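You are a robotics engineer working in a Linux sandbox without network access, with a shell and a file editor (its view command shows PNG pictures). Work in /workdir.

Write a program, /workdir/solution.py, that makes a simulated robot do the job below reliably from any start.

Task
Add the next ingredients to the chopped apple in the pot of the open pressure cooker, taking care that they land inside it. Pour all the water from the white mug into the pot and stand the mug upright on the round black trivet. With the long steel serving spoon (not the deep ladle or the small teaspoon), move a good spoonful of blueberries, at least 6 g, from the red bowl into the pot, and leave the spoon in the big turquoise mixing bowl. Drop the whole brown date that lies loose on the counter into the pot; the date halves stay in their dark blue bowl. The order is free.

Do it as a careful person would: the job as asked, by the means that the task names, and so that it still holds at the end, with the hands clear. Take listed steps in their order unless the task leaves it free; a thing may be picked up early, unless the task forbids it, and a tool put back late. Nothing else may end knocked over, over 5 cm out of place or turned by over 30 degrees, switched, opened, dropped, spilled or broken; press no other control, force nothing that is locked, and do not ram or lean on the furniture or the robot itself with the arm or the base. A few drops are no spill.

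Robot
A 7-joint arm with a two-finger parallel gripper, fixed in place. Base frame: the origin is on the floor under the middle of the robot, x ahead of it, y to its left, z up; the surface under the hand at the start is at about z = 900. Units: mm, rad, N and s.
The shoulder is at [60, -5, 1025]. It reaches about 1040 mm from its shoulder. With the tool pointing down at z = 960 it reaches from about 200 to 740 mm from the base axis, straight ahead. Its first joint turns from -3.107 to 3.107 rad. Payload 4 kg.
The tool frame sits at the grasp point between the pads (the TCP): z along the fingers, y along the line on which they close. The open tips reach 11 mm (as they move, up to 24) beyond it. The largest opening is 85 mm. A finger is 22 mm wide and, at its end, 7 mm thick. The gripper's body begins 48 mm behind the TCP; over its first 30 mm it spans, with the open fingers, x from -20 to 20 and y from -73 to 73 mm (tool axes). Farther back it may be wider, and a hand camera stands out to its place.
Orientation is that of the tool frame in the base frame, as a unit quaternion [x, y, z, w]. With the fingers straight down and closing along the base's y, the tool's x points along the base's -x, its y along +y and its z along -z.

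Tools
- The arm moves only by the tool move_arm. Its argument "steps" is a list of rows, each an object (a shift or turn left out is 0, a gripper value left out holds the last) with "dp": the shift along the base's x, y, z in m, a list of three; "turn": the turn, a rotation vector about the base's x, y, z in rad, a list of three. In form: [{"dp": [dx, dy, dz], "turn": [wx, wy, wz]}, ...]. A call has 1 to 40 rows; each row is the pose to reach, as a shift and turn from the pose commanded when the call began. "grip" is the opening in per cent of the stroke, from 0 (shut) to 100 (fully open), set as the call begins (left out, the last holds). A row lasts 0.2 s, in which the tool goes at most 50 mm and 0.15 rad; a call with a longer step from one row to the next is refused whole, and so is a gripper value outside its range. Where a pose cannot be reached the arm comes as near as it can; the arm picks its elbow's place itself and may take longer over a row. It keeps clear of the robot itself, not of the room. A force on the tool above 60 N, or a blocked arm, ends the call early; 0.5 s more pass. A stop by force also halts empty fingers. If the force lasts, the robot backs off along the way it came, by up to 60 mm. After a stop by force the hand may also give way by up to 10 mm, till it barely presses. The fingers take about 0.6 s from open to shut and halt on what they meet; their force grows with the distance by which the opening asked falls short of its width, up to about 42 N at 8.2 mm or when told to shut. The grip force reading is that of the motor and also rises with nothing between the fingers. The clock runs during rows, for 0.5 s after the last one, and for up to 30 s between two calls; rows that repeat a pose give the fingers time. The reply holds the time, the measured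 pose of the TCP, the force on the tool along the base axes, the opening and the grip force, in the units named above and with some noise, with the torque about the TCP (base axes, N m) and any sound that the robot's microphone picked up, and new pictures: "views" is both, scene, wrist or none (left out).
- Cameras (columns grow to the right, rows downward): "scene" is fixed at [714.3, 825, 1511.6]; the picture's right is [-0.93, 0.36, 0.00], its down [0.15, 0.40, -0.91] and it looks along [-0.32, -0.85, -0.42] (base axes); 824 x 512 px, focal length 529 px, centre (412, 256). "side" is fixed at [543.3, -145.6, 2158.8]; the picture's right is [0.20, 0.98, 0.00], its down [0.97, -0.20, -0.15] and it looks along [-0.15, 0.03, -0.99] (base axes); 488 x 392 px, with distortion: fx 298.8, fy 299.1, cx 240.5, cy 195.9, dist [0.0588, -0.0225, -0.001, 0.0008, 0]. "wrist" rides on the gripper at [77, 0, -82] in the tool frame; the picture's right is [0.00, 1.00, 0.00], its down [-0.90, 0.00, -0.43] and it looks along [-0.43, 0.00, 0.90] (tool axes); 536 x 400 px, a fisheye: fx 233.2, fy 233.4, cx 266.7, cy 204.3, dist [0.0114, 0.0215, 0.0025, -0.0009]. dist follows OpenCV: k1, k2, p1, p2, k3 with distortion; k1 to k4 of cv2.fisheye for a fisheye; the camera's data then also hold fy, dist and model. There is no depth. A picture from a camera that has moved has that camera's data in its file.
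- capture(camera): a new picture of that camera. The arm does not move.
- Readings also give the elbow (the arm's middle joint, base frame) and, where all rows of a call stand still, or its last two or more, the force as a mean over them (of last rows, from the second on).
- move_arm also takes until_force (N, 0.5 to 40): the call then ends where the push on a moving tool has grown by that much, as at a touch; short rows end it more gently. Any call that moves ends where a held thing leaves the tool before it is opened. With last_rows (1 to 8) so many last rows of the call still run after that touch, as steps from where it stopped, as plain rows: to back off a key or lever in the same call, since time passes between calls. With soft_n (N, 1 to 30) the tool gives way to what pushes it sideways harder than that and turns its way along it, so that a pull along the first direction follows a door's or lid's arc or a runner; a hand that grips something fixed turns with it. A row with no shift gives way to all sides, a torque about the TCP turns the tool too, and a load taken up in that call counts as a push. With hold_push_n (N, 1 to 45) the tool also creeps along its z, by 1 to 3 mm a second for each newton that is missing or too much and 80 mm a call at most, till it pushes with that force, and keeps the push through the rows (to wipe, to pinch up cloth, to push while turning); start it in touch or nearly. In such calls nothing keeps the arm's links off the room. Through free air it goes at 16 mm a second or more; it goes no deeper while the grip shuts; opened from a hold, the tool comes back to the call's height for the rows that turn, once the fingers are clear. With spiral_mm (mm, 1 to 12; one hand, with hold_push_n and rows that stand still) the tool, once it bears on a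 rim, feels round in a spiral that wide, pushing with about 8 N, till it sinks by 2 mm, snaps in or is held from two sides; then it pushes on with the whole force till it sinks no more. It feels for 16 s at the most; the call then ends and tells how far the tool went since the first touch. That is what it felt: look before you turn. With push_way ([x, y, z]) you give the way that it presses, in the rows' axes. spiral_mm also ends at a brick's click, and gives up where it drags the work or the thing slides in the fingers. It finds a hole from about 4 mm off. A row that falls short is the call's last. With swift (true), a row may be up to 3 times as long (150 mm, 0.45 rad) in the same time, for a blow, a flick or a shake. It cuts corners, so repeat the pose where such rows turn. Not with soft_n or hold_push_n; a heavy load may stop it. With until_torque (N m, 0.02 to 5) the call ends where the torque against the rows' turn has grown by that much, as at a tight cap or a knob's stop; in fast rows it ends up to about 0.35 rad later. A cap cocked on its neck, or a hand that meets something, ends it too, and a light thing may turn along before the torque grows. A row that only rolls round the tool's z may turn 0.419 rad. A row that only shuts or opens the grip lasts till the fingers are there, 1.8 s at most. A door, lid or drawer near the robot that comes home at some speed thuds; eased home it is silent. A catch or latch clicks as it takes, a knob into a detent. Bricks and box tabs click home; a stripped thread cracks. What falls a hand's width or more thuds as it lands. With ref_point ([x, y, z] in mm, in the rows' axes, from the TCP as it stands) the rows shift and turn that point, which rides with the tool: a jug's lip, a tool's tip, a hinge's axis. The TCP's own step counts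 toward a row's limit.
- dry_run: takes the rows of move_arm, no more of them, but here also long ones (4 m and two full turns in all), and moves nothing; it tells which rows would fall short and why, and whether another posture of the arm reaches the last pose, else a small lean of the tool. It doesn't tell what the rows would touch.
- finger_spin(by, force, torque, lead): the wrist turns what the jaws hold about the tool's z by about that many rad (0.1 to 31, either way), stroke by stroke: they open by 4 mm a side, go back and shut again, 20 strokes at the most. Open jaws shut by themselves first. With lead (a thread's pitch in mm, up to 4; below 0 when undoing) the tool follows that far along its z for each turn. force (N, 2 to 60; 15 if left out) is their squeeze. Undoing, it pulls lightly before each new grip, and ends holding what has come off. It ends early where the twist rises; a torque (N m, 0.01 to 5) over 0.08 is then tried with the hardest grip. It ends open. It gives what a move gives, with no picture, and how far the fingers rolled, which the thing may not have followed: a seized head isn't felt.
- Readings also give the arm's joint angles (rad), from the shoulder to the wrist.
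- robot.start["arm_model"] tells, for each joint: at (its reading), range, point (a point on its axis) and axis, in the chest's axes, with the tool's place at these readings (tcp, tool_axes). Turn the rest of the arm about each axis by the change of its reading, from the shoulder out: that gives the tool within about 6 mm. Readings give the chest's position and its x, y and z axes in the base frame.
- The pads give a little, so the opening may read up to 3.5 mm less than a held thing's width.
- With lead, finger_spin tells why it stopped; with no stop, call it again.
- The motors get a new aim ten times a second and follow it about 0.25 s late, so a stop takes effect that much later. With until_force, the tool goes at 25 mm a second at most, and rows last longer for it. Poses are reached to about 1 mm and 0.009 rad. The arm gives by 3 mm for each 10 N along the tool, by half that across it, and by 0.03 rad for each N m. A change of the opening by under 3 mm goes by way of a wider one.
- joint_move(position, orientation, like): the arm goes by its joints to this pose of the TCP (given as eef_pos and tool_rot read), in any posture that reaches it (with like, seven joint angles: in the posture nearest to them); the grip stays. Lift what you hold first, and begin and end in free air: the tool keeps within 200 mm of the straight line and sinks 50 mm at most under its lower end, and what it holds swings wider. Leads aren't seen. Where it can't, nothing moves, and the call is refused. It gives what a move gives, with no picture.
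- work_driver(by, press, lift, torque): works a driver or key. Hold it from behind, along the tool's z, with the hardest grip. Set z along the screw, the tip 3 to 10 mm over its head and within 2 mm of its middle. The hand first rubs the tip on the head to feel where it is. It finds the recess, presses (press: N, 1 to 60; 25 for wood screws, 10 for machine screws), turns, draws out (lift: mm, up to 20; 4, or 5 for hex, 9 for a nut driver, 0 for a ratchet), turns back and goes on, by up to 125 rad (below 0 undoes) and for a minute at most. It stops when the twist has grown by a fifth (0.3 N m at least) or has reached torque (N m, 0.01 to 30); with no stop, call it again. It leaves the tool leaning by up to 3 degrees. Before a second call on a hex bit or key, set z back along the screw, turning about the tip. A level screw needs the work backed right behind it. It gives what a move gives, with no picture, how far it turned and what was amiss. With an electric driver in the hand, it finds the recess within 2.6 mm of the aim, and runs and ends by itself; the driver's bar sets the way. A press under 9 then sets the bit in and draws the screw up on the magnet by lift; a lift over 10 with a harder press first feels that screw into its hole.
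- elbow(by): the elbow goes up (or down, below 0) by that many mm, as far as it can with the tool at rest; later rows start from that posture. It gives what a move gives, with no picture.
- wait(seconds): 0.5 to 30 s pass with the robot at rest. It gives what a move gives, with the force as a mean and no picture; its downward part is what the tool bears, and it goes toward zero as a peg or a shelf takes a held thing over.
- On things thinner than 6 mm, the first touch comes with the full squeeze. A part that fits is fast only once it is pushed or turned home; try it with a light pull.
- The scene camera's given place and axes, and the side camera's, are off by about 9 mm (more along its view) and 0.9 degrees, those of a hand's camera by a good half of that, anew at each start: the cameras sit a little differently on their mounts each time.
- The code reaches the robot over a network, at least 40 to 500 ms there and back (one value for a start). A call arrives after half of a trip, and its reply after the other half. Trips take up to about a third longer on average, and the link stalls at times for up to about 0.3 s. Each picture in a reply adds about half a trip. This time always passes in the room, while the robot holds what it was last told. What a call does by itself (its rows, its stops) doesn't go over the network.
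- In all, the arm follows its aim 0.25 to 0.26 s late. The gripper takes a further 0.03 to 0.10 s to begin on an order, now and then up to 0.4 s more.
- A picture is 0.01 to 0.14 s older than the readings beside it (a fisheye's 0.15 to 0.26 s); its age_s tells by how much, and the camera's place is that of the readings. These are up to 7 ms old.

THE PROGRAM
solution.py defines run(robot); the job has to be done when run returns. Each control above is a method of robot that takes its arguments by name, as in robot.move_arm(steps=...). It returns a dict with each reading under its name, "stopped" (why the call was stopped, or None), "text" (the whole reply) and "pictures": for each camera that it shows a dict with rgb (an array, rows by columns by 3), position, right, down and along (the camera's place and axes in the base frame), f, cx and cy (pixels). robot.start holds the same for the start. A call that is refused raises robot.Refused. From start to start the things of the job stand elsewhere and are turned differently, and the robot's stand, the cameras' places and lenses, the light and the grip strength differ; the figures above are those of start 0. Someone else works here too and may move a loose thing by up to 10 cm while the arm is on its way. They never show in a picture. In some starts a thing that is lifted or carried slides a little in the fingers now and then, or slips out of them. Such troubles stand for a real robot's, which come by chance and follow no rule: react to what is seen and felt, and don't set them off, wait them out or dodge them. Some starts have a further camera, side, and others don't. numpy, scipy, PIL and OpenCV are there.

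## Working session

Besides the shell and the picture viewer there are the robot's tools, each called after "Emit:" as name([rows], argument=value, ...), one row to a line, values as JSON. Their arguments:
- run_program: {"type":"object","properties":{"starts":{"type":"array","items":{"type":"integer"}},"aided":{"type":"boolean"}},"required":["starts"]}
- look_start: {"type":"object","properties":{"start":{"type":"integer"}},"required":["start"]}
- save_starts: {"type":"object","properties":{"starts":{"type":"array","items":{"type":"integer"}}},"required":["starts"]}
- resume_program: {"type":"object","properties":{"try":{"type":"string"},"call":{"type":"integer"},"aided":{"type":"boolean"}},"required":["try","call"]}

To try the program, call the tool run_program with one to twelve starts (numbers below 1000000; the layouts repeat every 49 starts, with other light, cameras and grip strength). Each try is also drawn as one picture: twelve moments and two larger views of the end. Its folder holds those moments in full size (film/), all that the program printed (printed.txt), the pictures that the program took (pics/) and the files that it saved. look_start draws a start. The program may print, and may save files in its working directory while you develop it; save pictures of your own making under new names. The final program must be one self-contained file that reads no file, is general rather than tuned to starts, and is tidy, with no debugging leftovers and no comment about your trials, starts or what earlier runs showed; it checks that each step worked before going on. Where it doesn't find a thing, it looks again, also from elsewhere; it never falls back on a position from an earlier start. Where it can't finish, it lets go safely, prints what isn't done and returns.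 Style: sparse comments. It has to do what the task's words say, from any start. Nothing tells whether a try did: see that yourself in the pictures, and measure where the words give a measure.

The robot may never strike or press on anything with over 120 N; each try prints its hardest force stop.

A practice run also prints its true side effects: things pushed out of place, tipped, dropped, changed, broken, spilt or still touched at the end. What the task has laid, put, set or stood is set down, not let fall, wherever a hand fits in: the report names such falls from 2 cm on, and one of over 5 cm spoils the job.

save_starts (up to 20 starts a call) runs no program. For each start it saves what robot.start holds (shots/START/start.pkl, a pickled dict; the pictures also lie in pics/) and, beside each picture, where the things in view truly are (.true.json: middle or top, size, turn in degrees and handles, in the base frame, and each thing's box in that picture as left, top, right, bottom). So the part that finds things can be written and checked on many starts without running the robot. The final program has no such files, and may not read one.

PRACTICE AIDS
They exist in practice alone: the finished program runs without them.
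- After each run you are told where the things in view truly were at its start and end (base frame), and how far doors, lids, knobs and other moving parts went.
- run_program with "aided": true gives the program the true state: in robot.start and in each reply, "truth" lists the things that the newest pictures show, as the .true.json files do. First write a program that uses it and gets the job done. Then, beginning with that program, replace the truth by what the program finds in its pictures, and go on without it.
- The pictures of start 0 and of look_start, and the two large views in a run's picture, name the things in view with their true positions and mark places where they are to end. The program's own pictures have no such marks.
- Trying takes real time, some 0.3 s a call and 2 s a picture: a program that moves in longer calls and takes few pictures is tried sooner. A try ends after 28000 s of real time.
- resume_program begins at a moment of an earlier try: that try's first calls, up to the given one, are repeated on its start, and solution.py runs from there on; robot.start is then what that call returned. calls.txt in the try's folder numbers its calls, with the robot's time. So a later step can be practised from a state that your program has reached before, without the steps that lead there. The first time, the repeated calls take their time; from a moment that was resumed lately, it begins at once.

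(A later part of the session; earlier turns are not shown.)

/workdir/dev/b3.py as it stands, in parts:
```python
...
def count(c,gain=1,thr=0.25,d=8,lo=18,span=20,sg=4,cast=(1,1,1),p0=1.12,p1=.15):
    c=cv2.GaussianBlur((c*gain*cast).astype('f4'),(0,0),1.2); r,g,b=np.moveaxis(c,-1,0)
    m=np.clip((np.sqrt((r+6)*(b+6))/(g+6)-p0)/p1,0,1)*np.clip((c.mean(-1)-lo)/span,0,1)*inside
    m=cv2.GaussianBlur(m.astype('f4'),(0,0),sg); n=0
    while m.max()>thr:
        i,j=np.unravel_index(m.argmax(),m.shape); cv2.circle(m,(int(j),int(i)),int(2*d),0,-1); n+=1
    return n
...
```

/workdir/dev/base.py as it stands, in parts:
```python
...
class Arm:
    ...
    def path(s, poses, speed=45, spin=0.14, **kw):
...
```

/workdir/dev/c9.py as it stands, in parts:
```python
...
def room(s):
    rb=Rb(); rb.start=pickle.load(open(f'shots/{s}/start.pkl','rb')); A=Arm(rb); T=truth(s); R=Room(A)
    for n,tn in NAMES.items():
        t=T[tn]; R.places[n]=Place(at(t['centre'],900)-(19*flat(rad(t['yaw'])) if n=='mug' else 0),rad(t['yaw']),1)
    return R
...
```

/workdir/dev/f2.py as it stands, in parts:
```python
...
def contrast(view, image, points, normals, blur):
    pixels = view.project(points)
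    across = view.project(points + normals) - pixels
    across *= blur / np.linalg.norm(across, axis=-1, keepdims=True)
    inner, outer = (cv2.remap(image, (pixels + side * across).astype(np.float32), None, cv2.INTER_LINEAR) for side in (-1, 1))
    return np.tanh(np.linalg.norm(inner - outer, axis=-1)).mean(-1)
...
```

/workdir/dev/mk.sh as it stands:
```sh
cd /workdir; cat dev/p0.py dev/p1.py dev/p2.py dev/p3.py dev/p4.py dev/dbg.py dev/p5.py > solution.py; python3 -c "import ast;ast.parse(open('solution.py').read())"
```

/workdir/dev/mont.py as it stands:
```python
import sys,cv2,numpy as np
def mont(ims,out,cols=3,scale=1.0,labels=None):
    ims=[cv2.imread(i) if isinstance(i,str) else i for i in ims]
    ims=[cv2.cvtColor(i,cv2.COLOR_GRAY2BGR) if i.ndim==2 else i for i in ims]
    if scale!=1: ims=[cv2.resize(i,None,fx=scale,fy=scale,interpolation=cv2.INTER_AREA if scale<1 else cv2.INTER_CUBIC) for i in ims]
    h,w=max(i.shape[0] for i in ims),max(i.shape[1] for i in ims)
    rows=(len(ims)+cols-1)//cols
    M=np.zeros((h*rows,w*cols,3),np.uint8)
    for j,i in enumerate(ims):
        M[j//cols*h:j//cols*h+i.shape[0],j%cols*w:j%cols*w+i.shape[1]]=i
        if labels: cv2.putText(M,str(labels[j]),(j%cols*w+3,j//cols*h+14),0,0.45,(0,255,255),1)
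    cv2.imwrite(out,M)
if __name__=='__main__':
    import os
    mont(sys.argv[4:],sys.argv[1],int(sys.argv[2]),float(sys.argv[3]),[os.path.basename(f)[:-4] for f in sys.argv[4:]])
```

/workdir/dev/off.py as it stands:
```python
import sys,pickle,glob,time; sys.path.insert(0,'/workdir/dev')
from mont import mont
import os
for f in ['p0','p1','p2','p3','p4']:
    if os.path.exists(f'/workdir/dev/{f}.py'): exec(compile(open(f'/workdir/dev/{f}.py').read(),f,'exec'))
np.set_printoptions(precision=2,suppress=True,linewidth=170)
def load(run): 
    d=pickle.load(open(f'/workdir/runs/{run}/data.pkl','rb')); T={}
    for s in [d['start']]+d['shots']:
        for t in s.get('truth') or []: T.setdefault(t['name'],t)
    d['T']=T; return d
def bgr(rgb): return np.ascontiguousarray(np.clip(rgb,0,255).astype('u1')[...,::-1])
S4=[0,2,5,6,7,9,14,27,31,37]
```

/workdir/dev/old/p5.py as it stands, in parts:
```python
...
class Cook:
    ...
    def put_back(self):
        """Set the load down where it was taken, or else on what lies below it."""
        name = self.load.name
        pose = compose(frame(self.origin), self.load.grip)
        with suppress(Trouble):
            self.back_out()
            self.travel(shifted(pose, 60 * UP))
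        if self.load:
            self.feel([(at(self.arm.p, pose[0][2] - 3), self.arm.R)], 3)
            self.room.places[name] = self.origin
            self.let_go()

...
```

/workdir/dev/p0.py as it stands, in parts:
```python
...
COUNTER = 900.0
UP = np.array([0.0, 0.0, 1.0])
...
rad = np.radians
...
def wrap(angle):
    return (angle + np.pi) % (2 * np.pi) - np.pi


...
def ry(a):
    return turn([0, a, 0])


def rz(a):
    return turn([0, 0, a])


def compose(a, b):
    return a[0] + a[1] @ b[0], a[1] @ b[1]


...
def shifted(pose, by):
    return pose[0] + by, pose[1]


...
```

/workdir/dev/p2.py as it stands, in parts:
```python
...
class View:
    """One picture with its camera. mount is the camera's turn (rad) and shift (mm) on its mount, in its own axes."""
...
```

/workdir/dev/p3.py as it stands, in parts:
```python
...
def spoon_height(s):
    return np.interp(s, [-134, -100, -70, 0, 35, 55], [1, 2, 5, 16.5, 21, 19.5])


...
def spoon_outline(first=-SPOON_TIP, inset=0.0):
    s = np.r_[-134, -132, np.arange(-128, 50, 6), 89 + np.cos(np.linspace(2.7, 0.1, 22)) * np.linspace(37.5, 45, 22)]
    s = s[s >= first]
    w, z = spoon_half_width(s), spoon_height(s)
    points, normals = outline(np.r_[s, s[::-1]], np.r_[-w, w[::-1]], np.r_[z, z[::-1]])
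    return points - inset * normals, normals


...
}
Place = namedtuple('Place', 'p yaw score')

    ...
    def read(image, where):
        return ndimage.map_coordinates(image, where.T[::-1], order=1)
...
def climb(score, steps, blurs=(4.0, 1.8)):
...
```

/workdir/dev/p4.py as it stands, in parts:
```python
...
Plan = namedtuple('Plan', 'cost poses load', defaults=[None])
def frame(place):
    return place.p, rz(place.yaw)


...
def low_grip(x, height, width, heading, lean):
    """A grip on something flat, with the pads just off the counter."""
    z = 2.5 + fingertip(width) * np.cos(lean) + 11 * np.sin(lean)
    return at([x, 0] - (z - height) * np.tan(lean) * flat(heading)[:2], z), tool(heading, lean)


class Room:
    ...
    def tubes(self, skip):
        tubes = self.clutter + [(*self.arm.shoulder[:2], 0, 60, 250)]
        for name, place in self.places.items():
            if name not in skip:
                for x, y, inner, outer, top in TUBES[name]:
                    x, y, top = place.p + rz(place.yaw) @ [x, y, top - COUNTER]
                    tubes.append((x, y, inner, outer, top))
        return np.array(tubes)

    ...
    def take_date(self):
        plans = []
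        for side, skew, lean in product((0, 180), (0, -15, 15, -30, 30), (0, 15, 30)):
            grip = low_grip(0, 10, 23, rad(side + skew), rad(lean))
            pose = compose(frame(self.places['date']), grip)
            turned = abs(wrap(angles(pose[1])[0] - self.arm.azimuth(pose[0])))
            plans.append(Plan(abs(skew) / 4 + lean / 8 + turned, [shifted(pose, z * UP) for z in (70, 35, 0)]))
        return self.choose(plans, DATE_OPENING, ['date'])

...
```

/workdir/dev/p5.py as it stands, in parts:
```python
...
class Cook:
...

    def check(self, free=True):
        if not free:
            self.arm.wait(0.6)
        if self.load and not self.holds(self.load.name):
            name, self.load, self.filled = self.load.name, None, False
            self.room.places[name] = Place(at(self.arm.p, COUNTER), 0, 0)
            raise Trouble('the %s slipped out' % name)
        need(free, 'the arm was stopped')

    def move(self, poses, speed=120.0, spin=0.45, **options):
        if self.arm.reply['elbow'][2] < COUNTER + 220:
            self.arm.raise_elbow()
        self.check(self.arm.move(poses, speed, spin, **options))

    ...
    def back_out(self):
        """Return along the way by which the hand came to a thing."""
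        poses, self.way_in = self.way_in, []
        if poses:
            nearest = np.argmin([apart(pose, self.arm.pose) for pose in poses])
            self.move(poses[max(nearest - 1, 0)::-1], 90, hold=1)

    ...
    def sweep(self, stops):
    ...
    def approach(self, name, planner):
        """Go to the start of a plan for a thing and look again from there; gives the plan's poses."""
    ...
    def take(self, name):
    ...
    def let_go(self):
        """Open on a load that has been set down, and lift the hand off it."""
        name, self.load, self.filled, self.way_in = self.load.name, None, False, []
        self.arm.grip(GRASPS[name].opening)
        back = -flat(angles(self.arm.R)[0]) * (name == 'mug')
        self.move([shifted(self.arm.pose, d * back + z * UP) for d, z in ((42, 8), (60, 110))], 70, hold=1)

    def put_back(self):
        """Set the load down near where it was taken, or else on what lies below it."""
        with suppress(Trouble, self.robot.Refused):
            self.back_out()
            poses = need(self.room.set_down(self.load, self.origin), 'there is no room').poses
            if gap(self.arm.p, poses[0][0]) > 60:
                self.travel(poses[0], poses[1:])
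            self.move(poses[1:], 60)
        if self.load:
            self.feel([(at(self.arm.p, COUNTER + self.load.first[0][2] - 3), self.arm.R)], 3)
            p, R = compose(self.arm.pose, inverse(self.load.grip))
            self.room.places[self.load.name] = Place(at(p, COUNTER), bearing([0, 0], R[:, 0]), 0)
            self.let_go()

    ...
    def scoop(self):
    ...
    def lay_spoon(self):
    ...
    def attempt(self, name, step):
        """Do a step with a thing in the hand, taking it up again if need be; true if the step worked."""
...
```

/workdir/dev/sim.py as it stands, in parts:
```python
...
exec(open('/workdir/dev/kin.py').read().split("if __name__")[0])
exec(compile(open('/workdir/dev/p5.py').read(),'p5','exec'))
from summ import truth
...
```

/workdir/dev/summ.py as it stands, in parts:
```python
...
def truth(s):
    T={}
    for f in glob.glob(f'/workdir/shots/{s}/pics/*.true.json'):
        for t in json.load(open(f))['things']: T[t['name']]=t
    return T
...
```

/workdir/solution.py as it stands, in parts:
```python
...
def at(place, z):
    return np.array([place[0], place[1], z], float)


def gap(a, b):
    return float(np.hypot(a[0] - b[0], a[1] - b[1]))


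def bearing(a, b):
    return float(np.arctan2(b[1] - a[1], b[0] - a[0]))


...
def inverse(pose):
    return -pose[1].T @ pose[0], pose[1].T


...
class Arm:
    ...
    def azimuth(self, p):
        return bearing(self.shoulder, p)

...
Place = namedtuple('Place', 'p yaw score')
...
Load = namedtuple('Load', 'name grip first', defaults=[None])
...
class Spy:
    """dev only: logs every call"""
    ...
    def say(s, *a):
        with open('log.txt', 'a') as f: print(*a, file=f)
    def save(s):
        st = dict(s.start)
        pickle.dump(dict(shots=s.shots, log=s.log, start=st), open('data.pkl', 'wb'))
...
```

```bash
cd /workdir; cp dev/p3.py dev/old/p3_v24.py; cp dev/p4.py dev/old/p4_v24.py; cp dev/p5.py dev/old/p5_v24.py
python3 - <<'EOF'
import re
def sub(f,a,b,n=1):
    s=open(f).read(); assert s.count(a)>=1,(f,a); open(f,'w').write(s.replace(a,b) if n==0 else s.replace(a,b,n))
sub('dev/p3.py',"Place = namedtuple('Place', 'p yaw score')","Place = namedtuple('Place', 'p yaw score pitch', defaults=[0.0])")
sub('dev/p4.py',"    return place.p, rz(place.yaw)\n","    return place.p, rz(place.yaw) @ ry(place.pitch)\n")
sub('dev/p4.py',"x, y, top = place.p + rz(place.yaw) @ [x, y, top - COUNTER]","x, y, top = place.p + frame(place)[1] @ [x, y, top] - COUNTER * UP")
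sub('dev/p4.py','''        plans = []
        for (lean, cost), skew in product(((35, 0), (30, 2), (25, 5), (20, 8), (14, 25), (8, 40)), (0, -9, 9, -18, 18)):
            pose = compose(frame(self.places['spoon']), low_grip(5, 17, 9, rad(skew), rad(lean)))
            plans.append(Plan(cost + 5 * abs(skew), [shifted(pose, z * UP) for z in (80, 40, 0)]))
''','''        plans, spoon = [], self.places['spoon']
        leans, spots = ((35, 0), (30, 2), (25, 5), (20, 8), (14, 25), (8, 40)), range(-45, 26, 10) if spoon.pitch else [5]
        for (lean, cost), skew, s in product(leans, (0, -9, 9, -18, 18), spots):
            pose = compose(frame(spoon), low_grip(s, spoon_height(s), 9, rad(skew), rad(lean)))
            plans.append(Plan(cost + 5 * abs(skew) + abs(s - 5) / 2, [shifted(pose, z * UP) for z in (80, 40, 0)]))
''')
EOF
python3 - <<'EOF'
import sys; sys.path.insert(0,'/workdir/dev')
from off import *
for r in ['024_start26','024_start21','024_start24','023_start3']:
    d=load(r)
    for s in d['shots']:
        if s['tag']=='near red bowl': print(r,s['call'],s['eef'],{k:v[0][:2].round() for k,v in s['places'].items()}); break
EOF
cat runs/024_start26/calls.txt | sed -n '76,84p'
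```

```text
024_start26 81 [447.6, 105.6, 1019.4] {'mug': array([ 390., -546.]), 'trivet': array([390., -30.]), 'red bowl': array([480., 189.]), 'mixing bowl': array([282., 141.]), 'pot': array([ 781., -151.])}
024_start21 83 [413.4, 260.4, 1019.1] {'mug': array([ 408., -594.]), 'trivet': array([390., -81.]), 'red bowl': array([501., 234.]), 'mixing bowl': array([282.,  90.]), 'pot': array([ 781., -201.])}
024_start24 80 [448.2, 104.5, 1021.4] {'mug': array([ 333., -504.]), 'trivet': array([390., -30.]), 'red bowl': array([480., 189.]), 'mixing bowl': array([282., 141.]), 'pot': array([ 782., -151.])}
023_start3 80 [447.8, 104.1, 1018.9] {'mug': array([ 447., -369.]), 'trivet': array([390., -30.]), 'red bowl': array([480., 189.]), 'mixing bowl': array([282., 141.]), 'pot': array([ 781., -151.])}
76 152.8 s move_arm
77 156.5 s joint_move
78 160.6 s joint_move
79 163.4 s joint_move
80 164.9 s move_arm
81 165.2 s capture
82 168.2 s move_arm
83 168.4 s capture
84 171.0 s move_arm
```

```bash
cd /workdir; cat > dev/mkfall.py <<'EOF'
import sys; sys.path.insert(0,'/workdir/dev')
from off import *
run_,call=sys.argv[1],int(sys.argv[2]); phases=sys.argv[3]; mode=sys.argv[4]
d=load(run_); s=[s for s in d['shots'] if s['call']==call][0]
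L=lambda a: np.round(np.asarray(a,float),6).tolist()
src=''.join(open(f'/workdir/dev/{f}.py').read() for f in ['p0','p1','p2','p3','p4','dbg','p5'])
sp=[v['places']['spoon'] for v in d['shots'] if 'spoon' in v.get('places',{})][-1]
src+=f'''

def run(robot):
    robot = Spy(robot)
    cook = Cook(robot)
    cook.mount[:] = {L(s['mount'])}
    cook.room.places = {{n: Place(np.array(p), y, 1) for n, (p, y) in { {n:(L(v[0]),float(v[1])) for n,v in s['places'].items()} }.items()}}
    grip = (np.array({L(s['grip'][0])}), np.array({L(s['grip'][1])}))
    cook.load = Load('spoon', grip, grip); cook.origin = (np.array({L(sp[0])}), rz({float(sp[1])}))
    try:
        for k in {phases}:
            try:
                robot.say('PHASE', k)
                if k > 0:
                    poses = cook.approach('red bowl', lambda: cook.room.scoop(cook.load))
                    cook.move(poses[1:4], 80, hold=1); cook.move(poses[4:k + 1], 45, 0.4, hold=1)
                else:
                    poses = cook.approach('mixing bowl', lambda: cook.room.lay_spoon(cook.load))
                    cook.move(poses[1:1 - k], 60, hold=1)
                cook.arm.grip(34); cook.check()
            except Trouble as t: robot.say('TROUBLE', t)
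            if cook.load: continue
            cook.back_out()
            if {mode!r} == 'truth':
                robot.tag = 'fallen %d' % k
                guess = cook.room.places['spoon']; robot.say('GUESS', guess)
                a, r = np.degrees(cook.arm.azimuth(guess.p)), gap(cook.arm.shoulder, guess.p)
                cook.sweep([(a + np.degrees(side / r), r - back, 210, 0, lean) for side, back, lean in ((-130, 100, 20), (0, 190, 35), (130, 100, 20), (0, 40, 15))])
                t = robot.truth['serving spoon']; robot.say('TRUE', t)
                pitch = rad(t['tilt']) * (1 if t['handles'][0][2] > t['centre'][2] else -1)
                R = rz(rad(t['yaw'])) @ ry(pitch)
                place = Place(np.array(t['centre']) - R @ [0, 0, 10.8], rad(t['yaw']), 1, pitch + 1e-6)
                find, confirm = cook.find, cook.confirm
                cook.find = lambda name: cook.room.places.update(spoon=place)
                cook.confirm = lambda name, leeway=8: (confirm(name), place)[1]
                try: cook.take('spoon')
                except Trouble as t: robot.say('TROUBLE', t); break
                cook.find, cook.confirm = find, confirm
            else:
                robot.say('TAKEN', cook.attempt('spoon', lambda: None))
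                if not cook.load: break
            robot.save()
        if cook.load and {mode!r} != 'truth':
            print(cook.attempt('spoon', cook.spoon_berries), cook.attempt('spoon', cook.lay_spoon))
    finally: robot.save()
'''
open('/workdir/solution.py','w').write(src)
EOF
python3 - <<'EOF'
def sub(f,a,b,n=1):
    s=open(f).read(); assert s.count(a)>=1,(f,a); open(f,'w').write(s.replace(a,b) if n==0 else s.replace(a,b,n))
f='/workdir/dev/p5.py'
sub(f,'''            name, self.load, self.filled = self.load.name, None, False
            self.room.places[name] = Place(at(self.arm.p, COUNTER), 0, 0)
''','''            name = self.load.name
            self.room.places[name] = self.under_hand()
            self.load, self.filled = None, False
''')
sub(f,'''    def check(self, free=True):''','''    def under_hand(self):
        p, R = compose(self.arm.pose, inverse(self.load.grip))
        return Place(at(p, COUNTER), bearing([0, 0], R[:, 0]), 0)

    def check(self, free=True):''')
sub(f,'''            p, R = compose(self.arm.pose, inverse(self.load.grip))
            self.room.places[self.load.name] = Place(at(p, COUNTER), bearing([0, 0], R[:, 0]), 0)
            self.let_go()''','''            self.room.places[self.load.name] = self.under_hand()
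            self.let_go()''')
EOF
python3 dev/mkfall.py 024_start21 83 "[7,5,10,-2,4]" truth; tail -45 solution.py | head -12; grep -n "^  #8[0-3]" runs/024_start21/log.txt | cut -c1-120
```

```text
def run(robot):
    robot = Spy(robot)
    cook = Cook(robot)
    cook.mount[:] = [-0.006505, 0.013615, 0.006275, 5.999995, 3.905243, 18.889946]
    cook.room.places = {n: Place(np.array(p), y, 1) for n, (p, y) in {'mug': ([408.0, -593.9, 900.0], 4.852015320544236), 'trivet': ([390.0, -80.9, 900.0], 0.0), 'red bowl': ([501.0, 234.1, 900.0], 0.0), 'mixing bowl': ([282.0, 90.1, 900.0], 0.0), 'pot': ([780.946913, -201.087316, 900.0], 5.235987755982989)}.items()}
    grip = (np.array([-1.984926, -0.0, 29.1]), np.array([[0.866039, 0.0, 0.499977], [0.0, -1.0, 0.0], [0.499977, 0.0, -0.866039]]))
    cook.load = Load('spoon', grip, grip); cook.origin = (np.array([269.997466, -368.420756, 900.0]), rz(1.5655945511724934))
    try:
        for k in [7,5,10,-2,4]:
            try:
79:  #80 join t184 p[457.1, 185.1, 1100.7] h-4 l30 b-0 F[0.0, 0.0, -0.8] M[0.0, 0.02, 0.03] w10.5 f33.7 q[0.4, 0.0, -0.3
80:  #81 join t187 p[414.0, 260.7, 1109.2] h-17 l30 b-0 F[0.1, 0.0, -0.6] M[0.04, 0.03, -0.04] w10.5 f33.7 q[0.9, 0.1, -
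81:  #82 move t189 p[413.4, 260.4, 1019.1] h-17 l30 b0 F[0.4, -1.2, -0.9] M[0.01, 0.04, -0.01] w10.5 f33.2 q[1.0, 0.2, -
```

Emit:
resume_program(try="024_start21", call=82, aided=true)

```text
start 21: the program ran to its end; ended at 531 s after 172 calls; force stops 0; side effects: spilled 6 ml or g; serving spoon is still touched; something was spilt; picture: runs/027_start21/film.png
truly, at the start (base frame, mm): mug middle [411.0, -612.0, 947.0], turned -83.0 degrees; inner pot middle [782.0, -200.0, 1056.0], turned -57.0 degrees; trivet middle [390.0, -80.0, 909.0], turned -90.0 degrees; serving spoon middle [270.0, -368.0, 911.0], turned 90.0 degrees; blueberry bowl middle [503.0, 235.0, 928.0], turned 90.0 degrees; mixing bowl middle [280.0, 90.0, 943.0], turned -90.0 degrees; date middle [404.0, -298.0, 910.0], turned -39.0 degrees; spatula middle [567.0, -85.0, 927.0], turned 64.0 degrees; date bowl middle [643.0, 42.0, 919.0], turned -90.0 degrees; date half middle [653.0, 57.0, 912.0], turned 26.0 degrees; date half middle [653.0, 23.0, 912.0], turned 0.0 degrees; apple piece middle [715.0, -176.0, 1047.0], turned -58.0 degrees; apple piece middle [752.0, -145.0, 1050.0], turned -147.0 degrees; apple piece middle [741.0, -155.0, 1031.0], turned -137.0 degrees; pressure key middle [659.0, -236.0, 1053.0], slid to -0.0 (shut 0.0, open 2.0); apple piece middle [777.0, -131.0, 1048.0], turned -123.0 degrees
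truly, at the end (base frame, mm): mug middle [411.0, -612.0, 947.0], turned -83.0 degrees; inner pot middle [782.0, -200.0, 1056.0], turned -57.0 degrees; trivet middle [390.0, -80.0, 909.0], turned -90.0 degrees; serving spoon middle [386.0, 238.0, 997.0], turned -3.0 degrees; blueberry bowl middle [503.0, 235.0, 928.0], turned 90.0 degrees; mixing bowl middle [280.0, 90.0, 943.0], turned -90.0 degrees; date middle [807.0, -204.0, 1056.0], turned -17.0 degrees; date bowl middle [643.0, 42.0, 919.0], turned -90.0 degrees; date half middle [653.0, 57.0, 912.0], turned 26.0 degrees; oats dish middle [595.0, 500.0, 923.0], turned -90.0 degrees; date half middle [653.0, 23.0, 912.0], turned 0.0 degrees; spatula middle [567.0, -85.0, 927.0], turned 64.0 degrees; apple middle [550.0, 590.0, 933.0], turned -40.0 degrees; top left drawer unit drawer middle [427.0, 580.0, 771.0], slid to 0.0 (shut 0.0, open 475.0); vanilla bowl middle [766.0, 413.0, 919.0], turned -40.0 degrees
truly, parts that move: pressure key slides from 0 (shut) to 2 (open) mm: -0 at the start, -0 to -0 on the way, -0 at the end; steam key slides from 0 (shut) to 2 (open) mm: -0 at the start, -0 to -0 on the way, -0 at the end; stop key slides from 0 (shut) to 2 (open) mm: -0 at the start, -0 to -0 on the way, -0 at the end; simmer key slides from 0 (shut) to 2 (open) mm: -0 at the start, -0 to -0 on the way, -0 at the end; warm key slides from 0 (shut) to 2 (open) mm: -0 at the start, -0 to -0 on the way, -0 at the end; minutes dial turns from 0 (shut) to 270 (open) degrees: 0 at the start, 0 to 0 on the way, 0 at the end; start key slides from 0 (shut) to 2 (open) mm: -0 at the start, -0 to -0 on the way, -0 at the end; dial turns from 0 (shut) to 355 (open) degrees: 0 at the start, 0 to 0 on the way, 0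 at the end
```

```bash
cd /workdir; grep -v "^  #\|^  dry" runs/027_start21/log.txt | cut -c1-220; python3 - <<'EOF'
import sys; sys.path.insert(0,'/workdir/dev')
from off import *
d=load('027_start21'); S=[s for s in d['shots'] if s['tag'].startswith('fallen')]
mont([bgr(s['rgb']) for s in S],'/workdir/v/a.png',5,0.7,['%d %s'%(s['call'],s['tag']) for s in S])
EOF
```

```text
PHASE 7
SEEN near red bowl red bowl [501.1 234.5 900. ] yaw 0 score 0.78 err [-1.9 -0.5] dyaw -90
HELD near red bowl spoon score 0.66 slide 2.0  | [ 0. -1.  0.] dtilt 2 | [-0.  0.  0.] dtilt 2
TROUBLE the spoon slipped out
GUESS Place(p=array([429.80575641, 256.96484284, 900.        ]), yaw=-0.30239410075163, score=0, pitch=0.0)
TRUE {'name': 'serving spoon', 'centre': [429.0, 257.0, 951.0], 'size': [268.0, 57.0, 21.0], 'yaw': -18.0, 'tilt': 16, 'foot_top_z': [904.0, 997.0], 'handles': [[394.0, 268.0, 960.0]]}
SEEN near spoon spoon [427.5 257.2 940.6] yaw -16 score 0.46 err [-1.5  0.2] dyaw 2
SEEN take spoon spoon [425.6 256.5 940.6] yaw -18 score 0.44 err [-3.4 -0.5] dyaw 0
SEEN take spoon spoon [427.9 255.9 940.6] yaw -15 score 0.26 err [-1.1 -1.1] dyaw 3
HELD take spoon spoon score 0.61 slide 3.8  | [-0.  0. -1.] dtilt -0 | [-0.  0. -1.] dtilt 1
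PHASE 5
SEEN near red bowl red bowl [501.1 233.8 900. ] yaw 0 score 0.71 err [-1.9 -1.2] dyaw -90
HELD near red bowl spoon score 0.78 slide 1.7  | [-0.  1. -0.] dtilt 1 | [-1.  1. -0.] dtilt 0
TROUBLE the spoon slipped out
GUESS Place(p=array([395.75692609, 238.49911864, 900.        ]), yaw=-0.03442167828072312, score=0, pitch=0.0)
TRUE {'name': 'serving spoon', 'centre': [386.0, 240.0, 959.0], 'size': [268.0, 57.0, 21.0], 'yaw': -2.0, 'tilt': 20, 'foot_top_z': [903.0, 1015.0], 'handles': [[351.0, 241.0, 971.0]]}
SEEN near spoon spoon [382.  238.7 948.9] yaw -2 score 0.42 err [-4.  -1.3] dyaw -0
SEEN take spoon spoon [384.8 238.3 948.9] yaw -2 score 0.41 err [-1.2 -1.7] dyaw -0
SEEN take spoon spoon [379.8 238.5 948.9] yaw -1 score 0.36 err [-6.2 -1.5] dyaw 1
HELD take spoon spoon score 0.70 slide 5.2  | [ 0.  0. -0.] dtilt -1 | [ 1.  1. -1.] dtilt 1
PHASE 10
SEEN near red bowl red bowl [501.  233.8 900. ] yaw 0 score 0.89 err [-2.  -1.2] dyaw -90
HELD near red bowl spoon score 0.60 slide 8.2  | [ 1.  0. -0.] dtilt 3 | [ 2. -0.  1.] dtilt -0
TROUBLE the spoon slipped out
GUESS Place(p=array([438.70686632, 235.98866738, 900.        ]), yaw=-0.040870467565811704, score=0, pitch=0.0)
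TRUE {'name': 'serving spoon', 'centre': [432.0, 236.0, 950.0], 'size': [268.0, 57.0, 21.0], 'yaw': -3.0, 'tilt': 15, 'foot_top_z': [905.0, 995.0], 'handles': [[396.0, 238.0, 959.0]]}
SEEN near spoon spoon [432.7 234.4 939.6] yaw -3 score 0.43 err [ 0.7 -1.6] dyaw -0
SEEN take spoon spoon [430.4 234.4 939.6] yaw -4 score 0.37 err [-1.6 -1.6] dyaw -1
SEEN take spoon spoon [430.4 234.9 939.6] yaw -3 score 0.19 err [-1.6 -1.1] dyaw 0
HELD take spoon spoon score 0.67 slide 3.3  | [-0.  0. -1.] dtilt -0 | [-1.  1.  0.] dtilt 1
PHASE -2
SEEN near mixing bowl mixing bowl [278.8  88.8 900. ] yaw 0 score 0.82 err [-1.2 -1.2] dyaw 90
HELD near mixing bowl spoon score 0.86 slide 2.3  | [ 0. -0. -0.] dtilt -0 | [1. 1. 0.] dtilt 1
TROUBLE the spoon slipped out
GUESS Place(p=array([234.29893587, 146.58371118, 900.        ]), yaw=-0.9202038828628807, score=0, pitch=0.0)
TRUE {'name': 'serving spoon', 'centre': [235.0, 146.0, 971.0], 'size': [268.0, 57.0, 21.0], 'yaw': -53.0, 'tilt': 30, 'foot_top_z': [894.0, 1048.0], 'handles': [[215.0, 171.0, 989.0]]}
SEEN near spoon spoon [234.3 146.3 961.6] yaw -56 score 0.23 err [-0.7  0.3] dyaw -3
SEEN take spoon spoon [235.4 145.6 961.6] yaw -57 score 0.20 err [ 0.4 -0.4] dyaw -4
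SEEN take spoon spoon [231.8 147.1 961.6] yaw -51 score 0.14 err [-3.2  1.1] dyaw 2
HELD take spoon spoon score 0.84 slide 1.9  | [ 1. -0. -0.] dtilt -0 | [0. 1. 1.] dtilt -0
PHASE 4
SEEN near red bowl red bowl [500.8 234.  900. ] yaw 0 score 0.86 err [-2.2 -1. ] dyaw -90
HELD near red bowl spoon score 0.84 slide 1.5  | [1. 1. 0.] dtilt 3 | [-0.  1.  0.] dtilt 3
TROUBLE the spoon slipped out
GUESS Place(p=array([386.01890497, 238.99150563, 900.        ]), yaw=-0.03614883109421277, score=0, pitch=0.0)
TRUE {'name': 'serving spoon', 'centre': [386.0, 238.0, 957.0], 'size': [268.0, 57.0, 21.0], 'yaw': -3.0, 'tilt': 17, 'foot_top_z': [908.0, 1006.0], 'handles': [[350.0, 240.0, 967.0]]}
SEEN near spoon spoon [382.8 238.1 946.7] yaw -2 score 0.49 err [-3.2  0.1] dyaw 1
SEEN take spoon spoon [381.4 237.2 946.7] yaw -3 score 0.41 err [-4.6 -0.8] dyaw 0
SEEN take spoon spoon [386.1 237.4 946.7] yaw -2 score 0.35 err [ 0.1 -0.6] dyaw 1
HELD take spoon spoon score 0.68 slide 2.7  | [ 1. -1. -0.] dtilt -0 | [ 0. -0.  0.] dtilt -1
```

View /workdir/v/a.png

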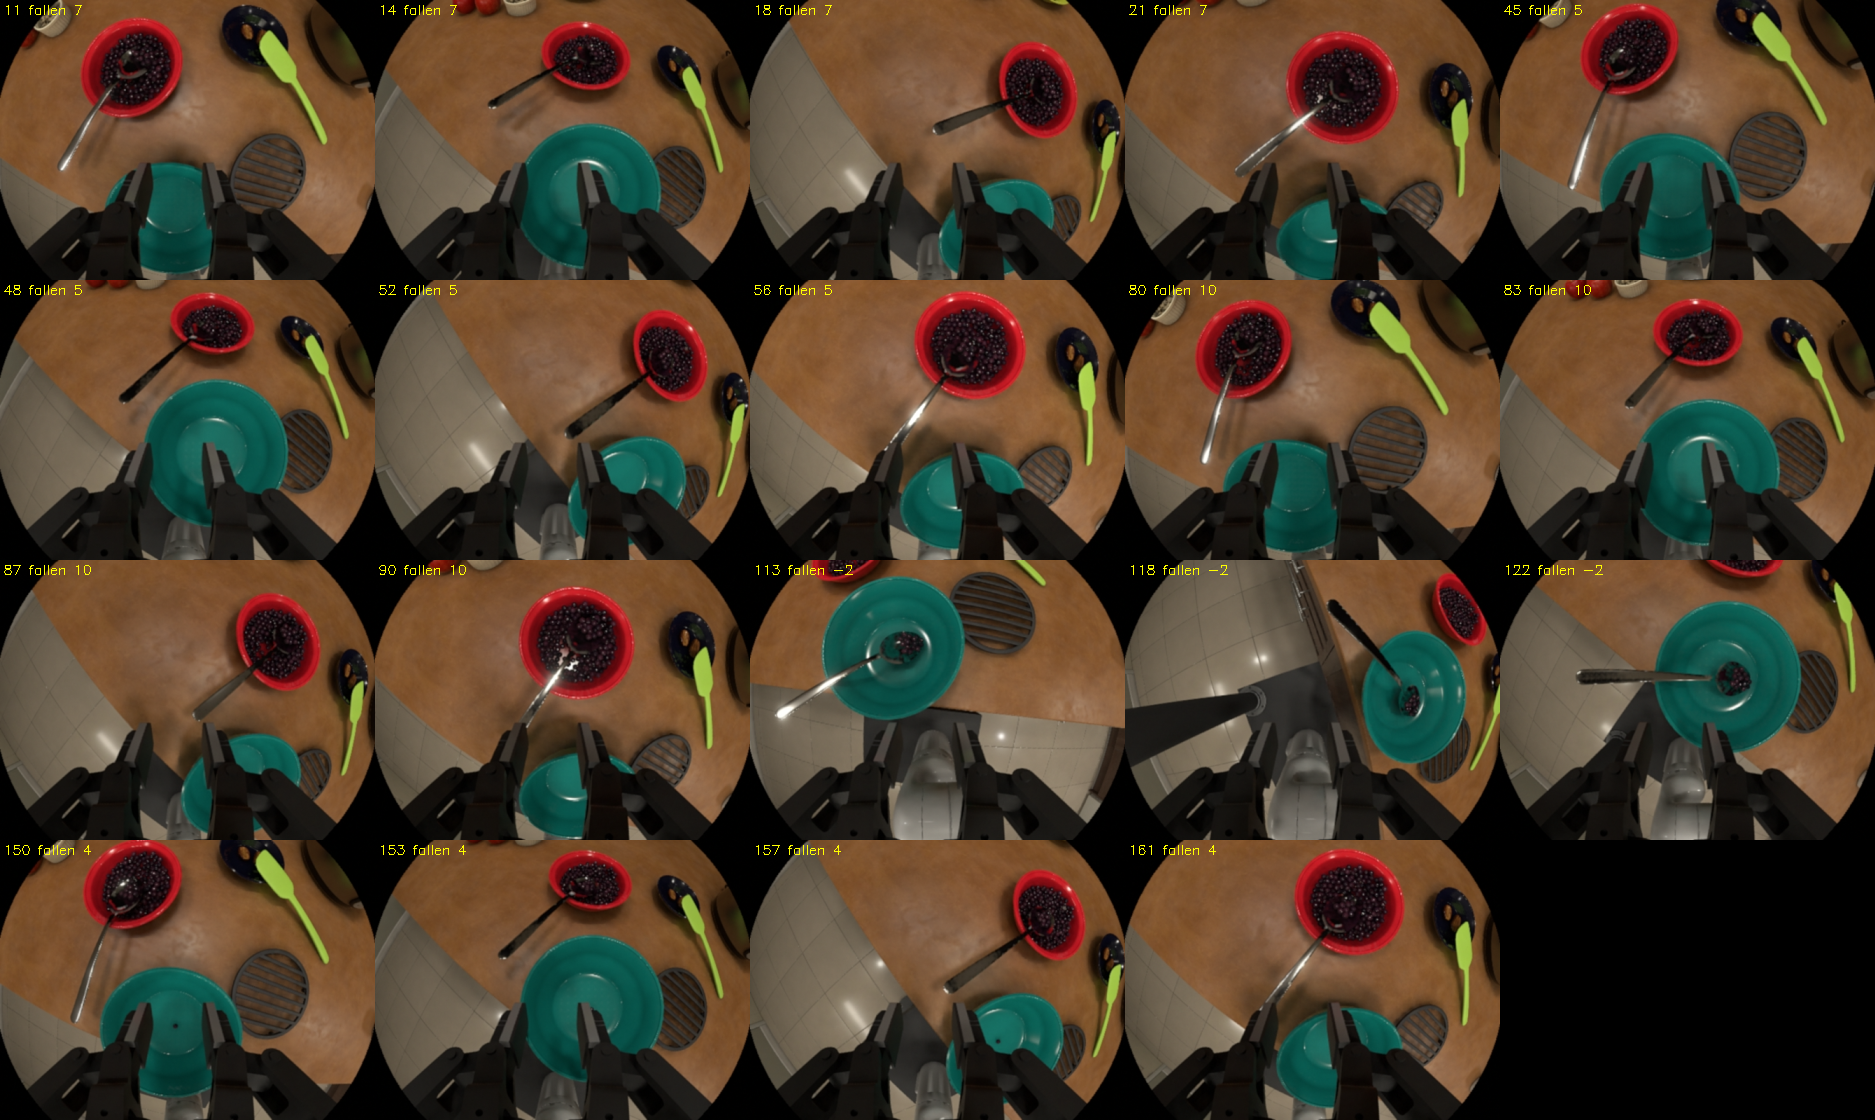

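```bash
cd /workdir; cat > dev/f3.py <<'EOF'
from off import *
def fallen(views, guess, kind, N=20000, seed=0):
    points, normals = spoon_outline()
    if kind[0]=='h': k=points[:,0]<60; points,normals=points[k],normals[k]
    ims=[np.log(cv2.GaussianBlur(v.rgb, (0, 0), 0.7) + 15) / 0.7 for v in views]
    def scores(x, blur, every=1):
        R = Rotation.from_euler('ZY', x[:, 3:] / 100 + [guess.yaw, 0]).as_matrix().transpose(0, 2, 1)
        P,Nn=guess.p + x[:, None, :3] + points[::every] @ R, normals[::every] @ R
        return np.mean([contrast(v, im, P,Nn, blur) for v,im in zip(views,ims)], axis=0)
    tries = np.random.default_rng(seed).uniform([-35,-35,0,-30,-40], [35,35,85,30,70], (N, 5))
    s=scores(tries,5,3)
    fits=[]
    for t in tries[np.argsort(s)[-12:]]:
        x,sc=climb(lambda x, blur: scores((t + x)[None], blur)[0], [8.]*5)
        fits.append((sc,t+x))
    sc,x=max(fits,key=lambda f:f[0])
    return Place(guess.p+x[:3],guess.yaw+x[3]/100,sc,x[4]/100), sum(abs(f[0]-sc)<.01 for f in fits)
def err(pl,t):
    pitch = rad(t['tilt']) * (1 if t['handles'][0][2] > t['centre'][2] else -1)
    R = rz(rad(t['yaw'])) @ ry(pitch)
    return '%.2f d%s dyaw %.0f dpitch %.0f'%(pl.score,((pl.p+frame(pl)[1]@[0,0,10.8]-t['centre'])@R).round(0),np.degrees(wrap(pl.yaw-rad(t['yaw']))),np.degrees(pl.pitch-pitch))
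if __name__=='__main__':
  for run in sys.argv[1:]:
    d=load(run); 
    for tag in dict.fromkeys(s['tag'] for s in d['shots'] if s['tag'].startswith('fallen')):
        S=[s for s in d['shots'] if s['tag']==tag]
        V=[View(s,s['mount'],s['width']) for s in S]; t=[t for s in S for t in s['truth'] if 'serving' in t['name']][-1]
        g=Place(*S[0]['places']['spoon']); g=g._replace(p=g.p+[12,-10,0],yaw=g.yaw+.1)
        for kind in ('c','h'):
            for name,views in (('all',V),('two',[V[0],V[-2]]),('three',[V[0],V[-2],V[-1]])):
                t0=time.time(); pl,n=fallen(views,g,kind); print(tag,kind,name,err(pl,t),n,'%.1fs'%(time.time()-t0))
EOF
cd dev; python3 f3.py 027_start21
```

```text
fallen 7 c all 0.71 d[ 2. -1. -1.] dyaw 1 dpitch 1 1 2.6s
fallen 7 c two 0.73 d[ 1. -2.  1.] dyaw -1 dpitch -1 3 1.3s
fallen 7 c three 0.69 d[ 2. -0. -2.] dyaw 1 dpitch 1 1 1.7s
fallen 7 h all 0.75 d[ 2. -0. -1.] dyaw 1 dpitch 2 5 2.0s
fallen 7 h two 0.77 d[ 3.  1. -3.] dyaw 1 dpitch 1 4 1.1s
fallen 7 h three 0.74 d[ 2. -0. -2.] dyaw 1 dpitch 2 2 1.6s
fallen 5 c all 0.71 d[-0. -1. -1.] dyaw 0 dpitch 0 6 2.9s
fallen 5 c two 0.72 d[ 1. -2. -1.] dyaw -0 dpitch 1 1 1.7s
fallen 5 c three 0.68 d[ 1. -2. -1.] dyaw -0 dpitch 1 2 2.3s
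fallen 5 h all 0.77 d[ 1. -2. -1.] dyaw -0 dpitch 1 10 2.9s
fallen 5 h two 0.76 d[ 0. -2. -1.] dyaw 0 dpitch 1 1 1.4s
fallen 5 h three 0.72 d[ 0. -2. -1.] dyaw -0 dpitch 1 5 2.2s
fallen 10 c all 0.67 d[ 4. -2.  3.] dyaw -1 dpitch -2 5 3.3s
fallen 10 c two 0.67 d[ 3. -1.  3.] dyaw -1 dpitch -2 1 1.7s
fallen 10 c three 0.65 d[ 4. -1.  4.] dyaw -1 dpitch -2 1 2.3s
fallen 10 h all 0.70 d[ 3. -1. -1.] dyaw -0 dpitch 1 5 2.8s
fallen 10 h two 0.69 d[ 0. -1. -0.] dyaw -1 dpitch 0 3 1.6s
fallen 10 h three 0.67 d[ 2. -0. -2.] dyaw 0 dpitch 1 6 2.1s
fallen -2 c all 0.75 d[ 2. -1.  1.] dyaw -0 dpitch 0 10 2.5s
fallen -2 c two 0.74 d[ 5.  2. -6.] dyaw -2 dpitch -2 6 1.9s
fallen -2 c three 0.75 d[ 2. -1.  1.] dyaw -0 dpitch 0 10 2.2s
fallen -2 h all 0.75 d[ 2. -1.  2.] dyaw -1 dpitch -0 10 1.5s
fallen -2 h two 0.74 d[ 5.  2. -6.] dyaw -1 dpitch -0 7 1.2s
fallen -2 h three 0.75 d[ 2. -1.  2.] dyaw -1 dpitch -0 10 1.6s
fallen 4 c all 0.71 d[ 2. -0. -1.] dyaw 1 dpitch 1 1 2.7s
fallen 4 c two 0.73 d[ 2.  0. -1.] dyaw 1 dpitch 1 2 1.3s
fallen 4 c three 0.69 d[-0. -0. -0.] dyaw 1 dpitch -0 5 2.1s
fallen 4 h all 0.78 d[ 2. -0. -2.] dyaw 1 dpitch 1 4 1.9s
fallen 4 h two 0.79 d[-1. -0. -1.] dyaw 1 dpitch 0 2 1.2s
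fallen 4 h three 0.73 d[ 2. -0. -1.] dyaw 1 dpitch 1 4 1.9s
```

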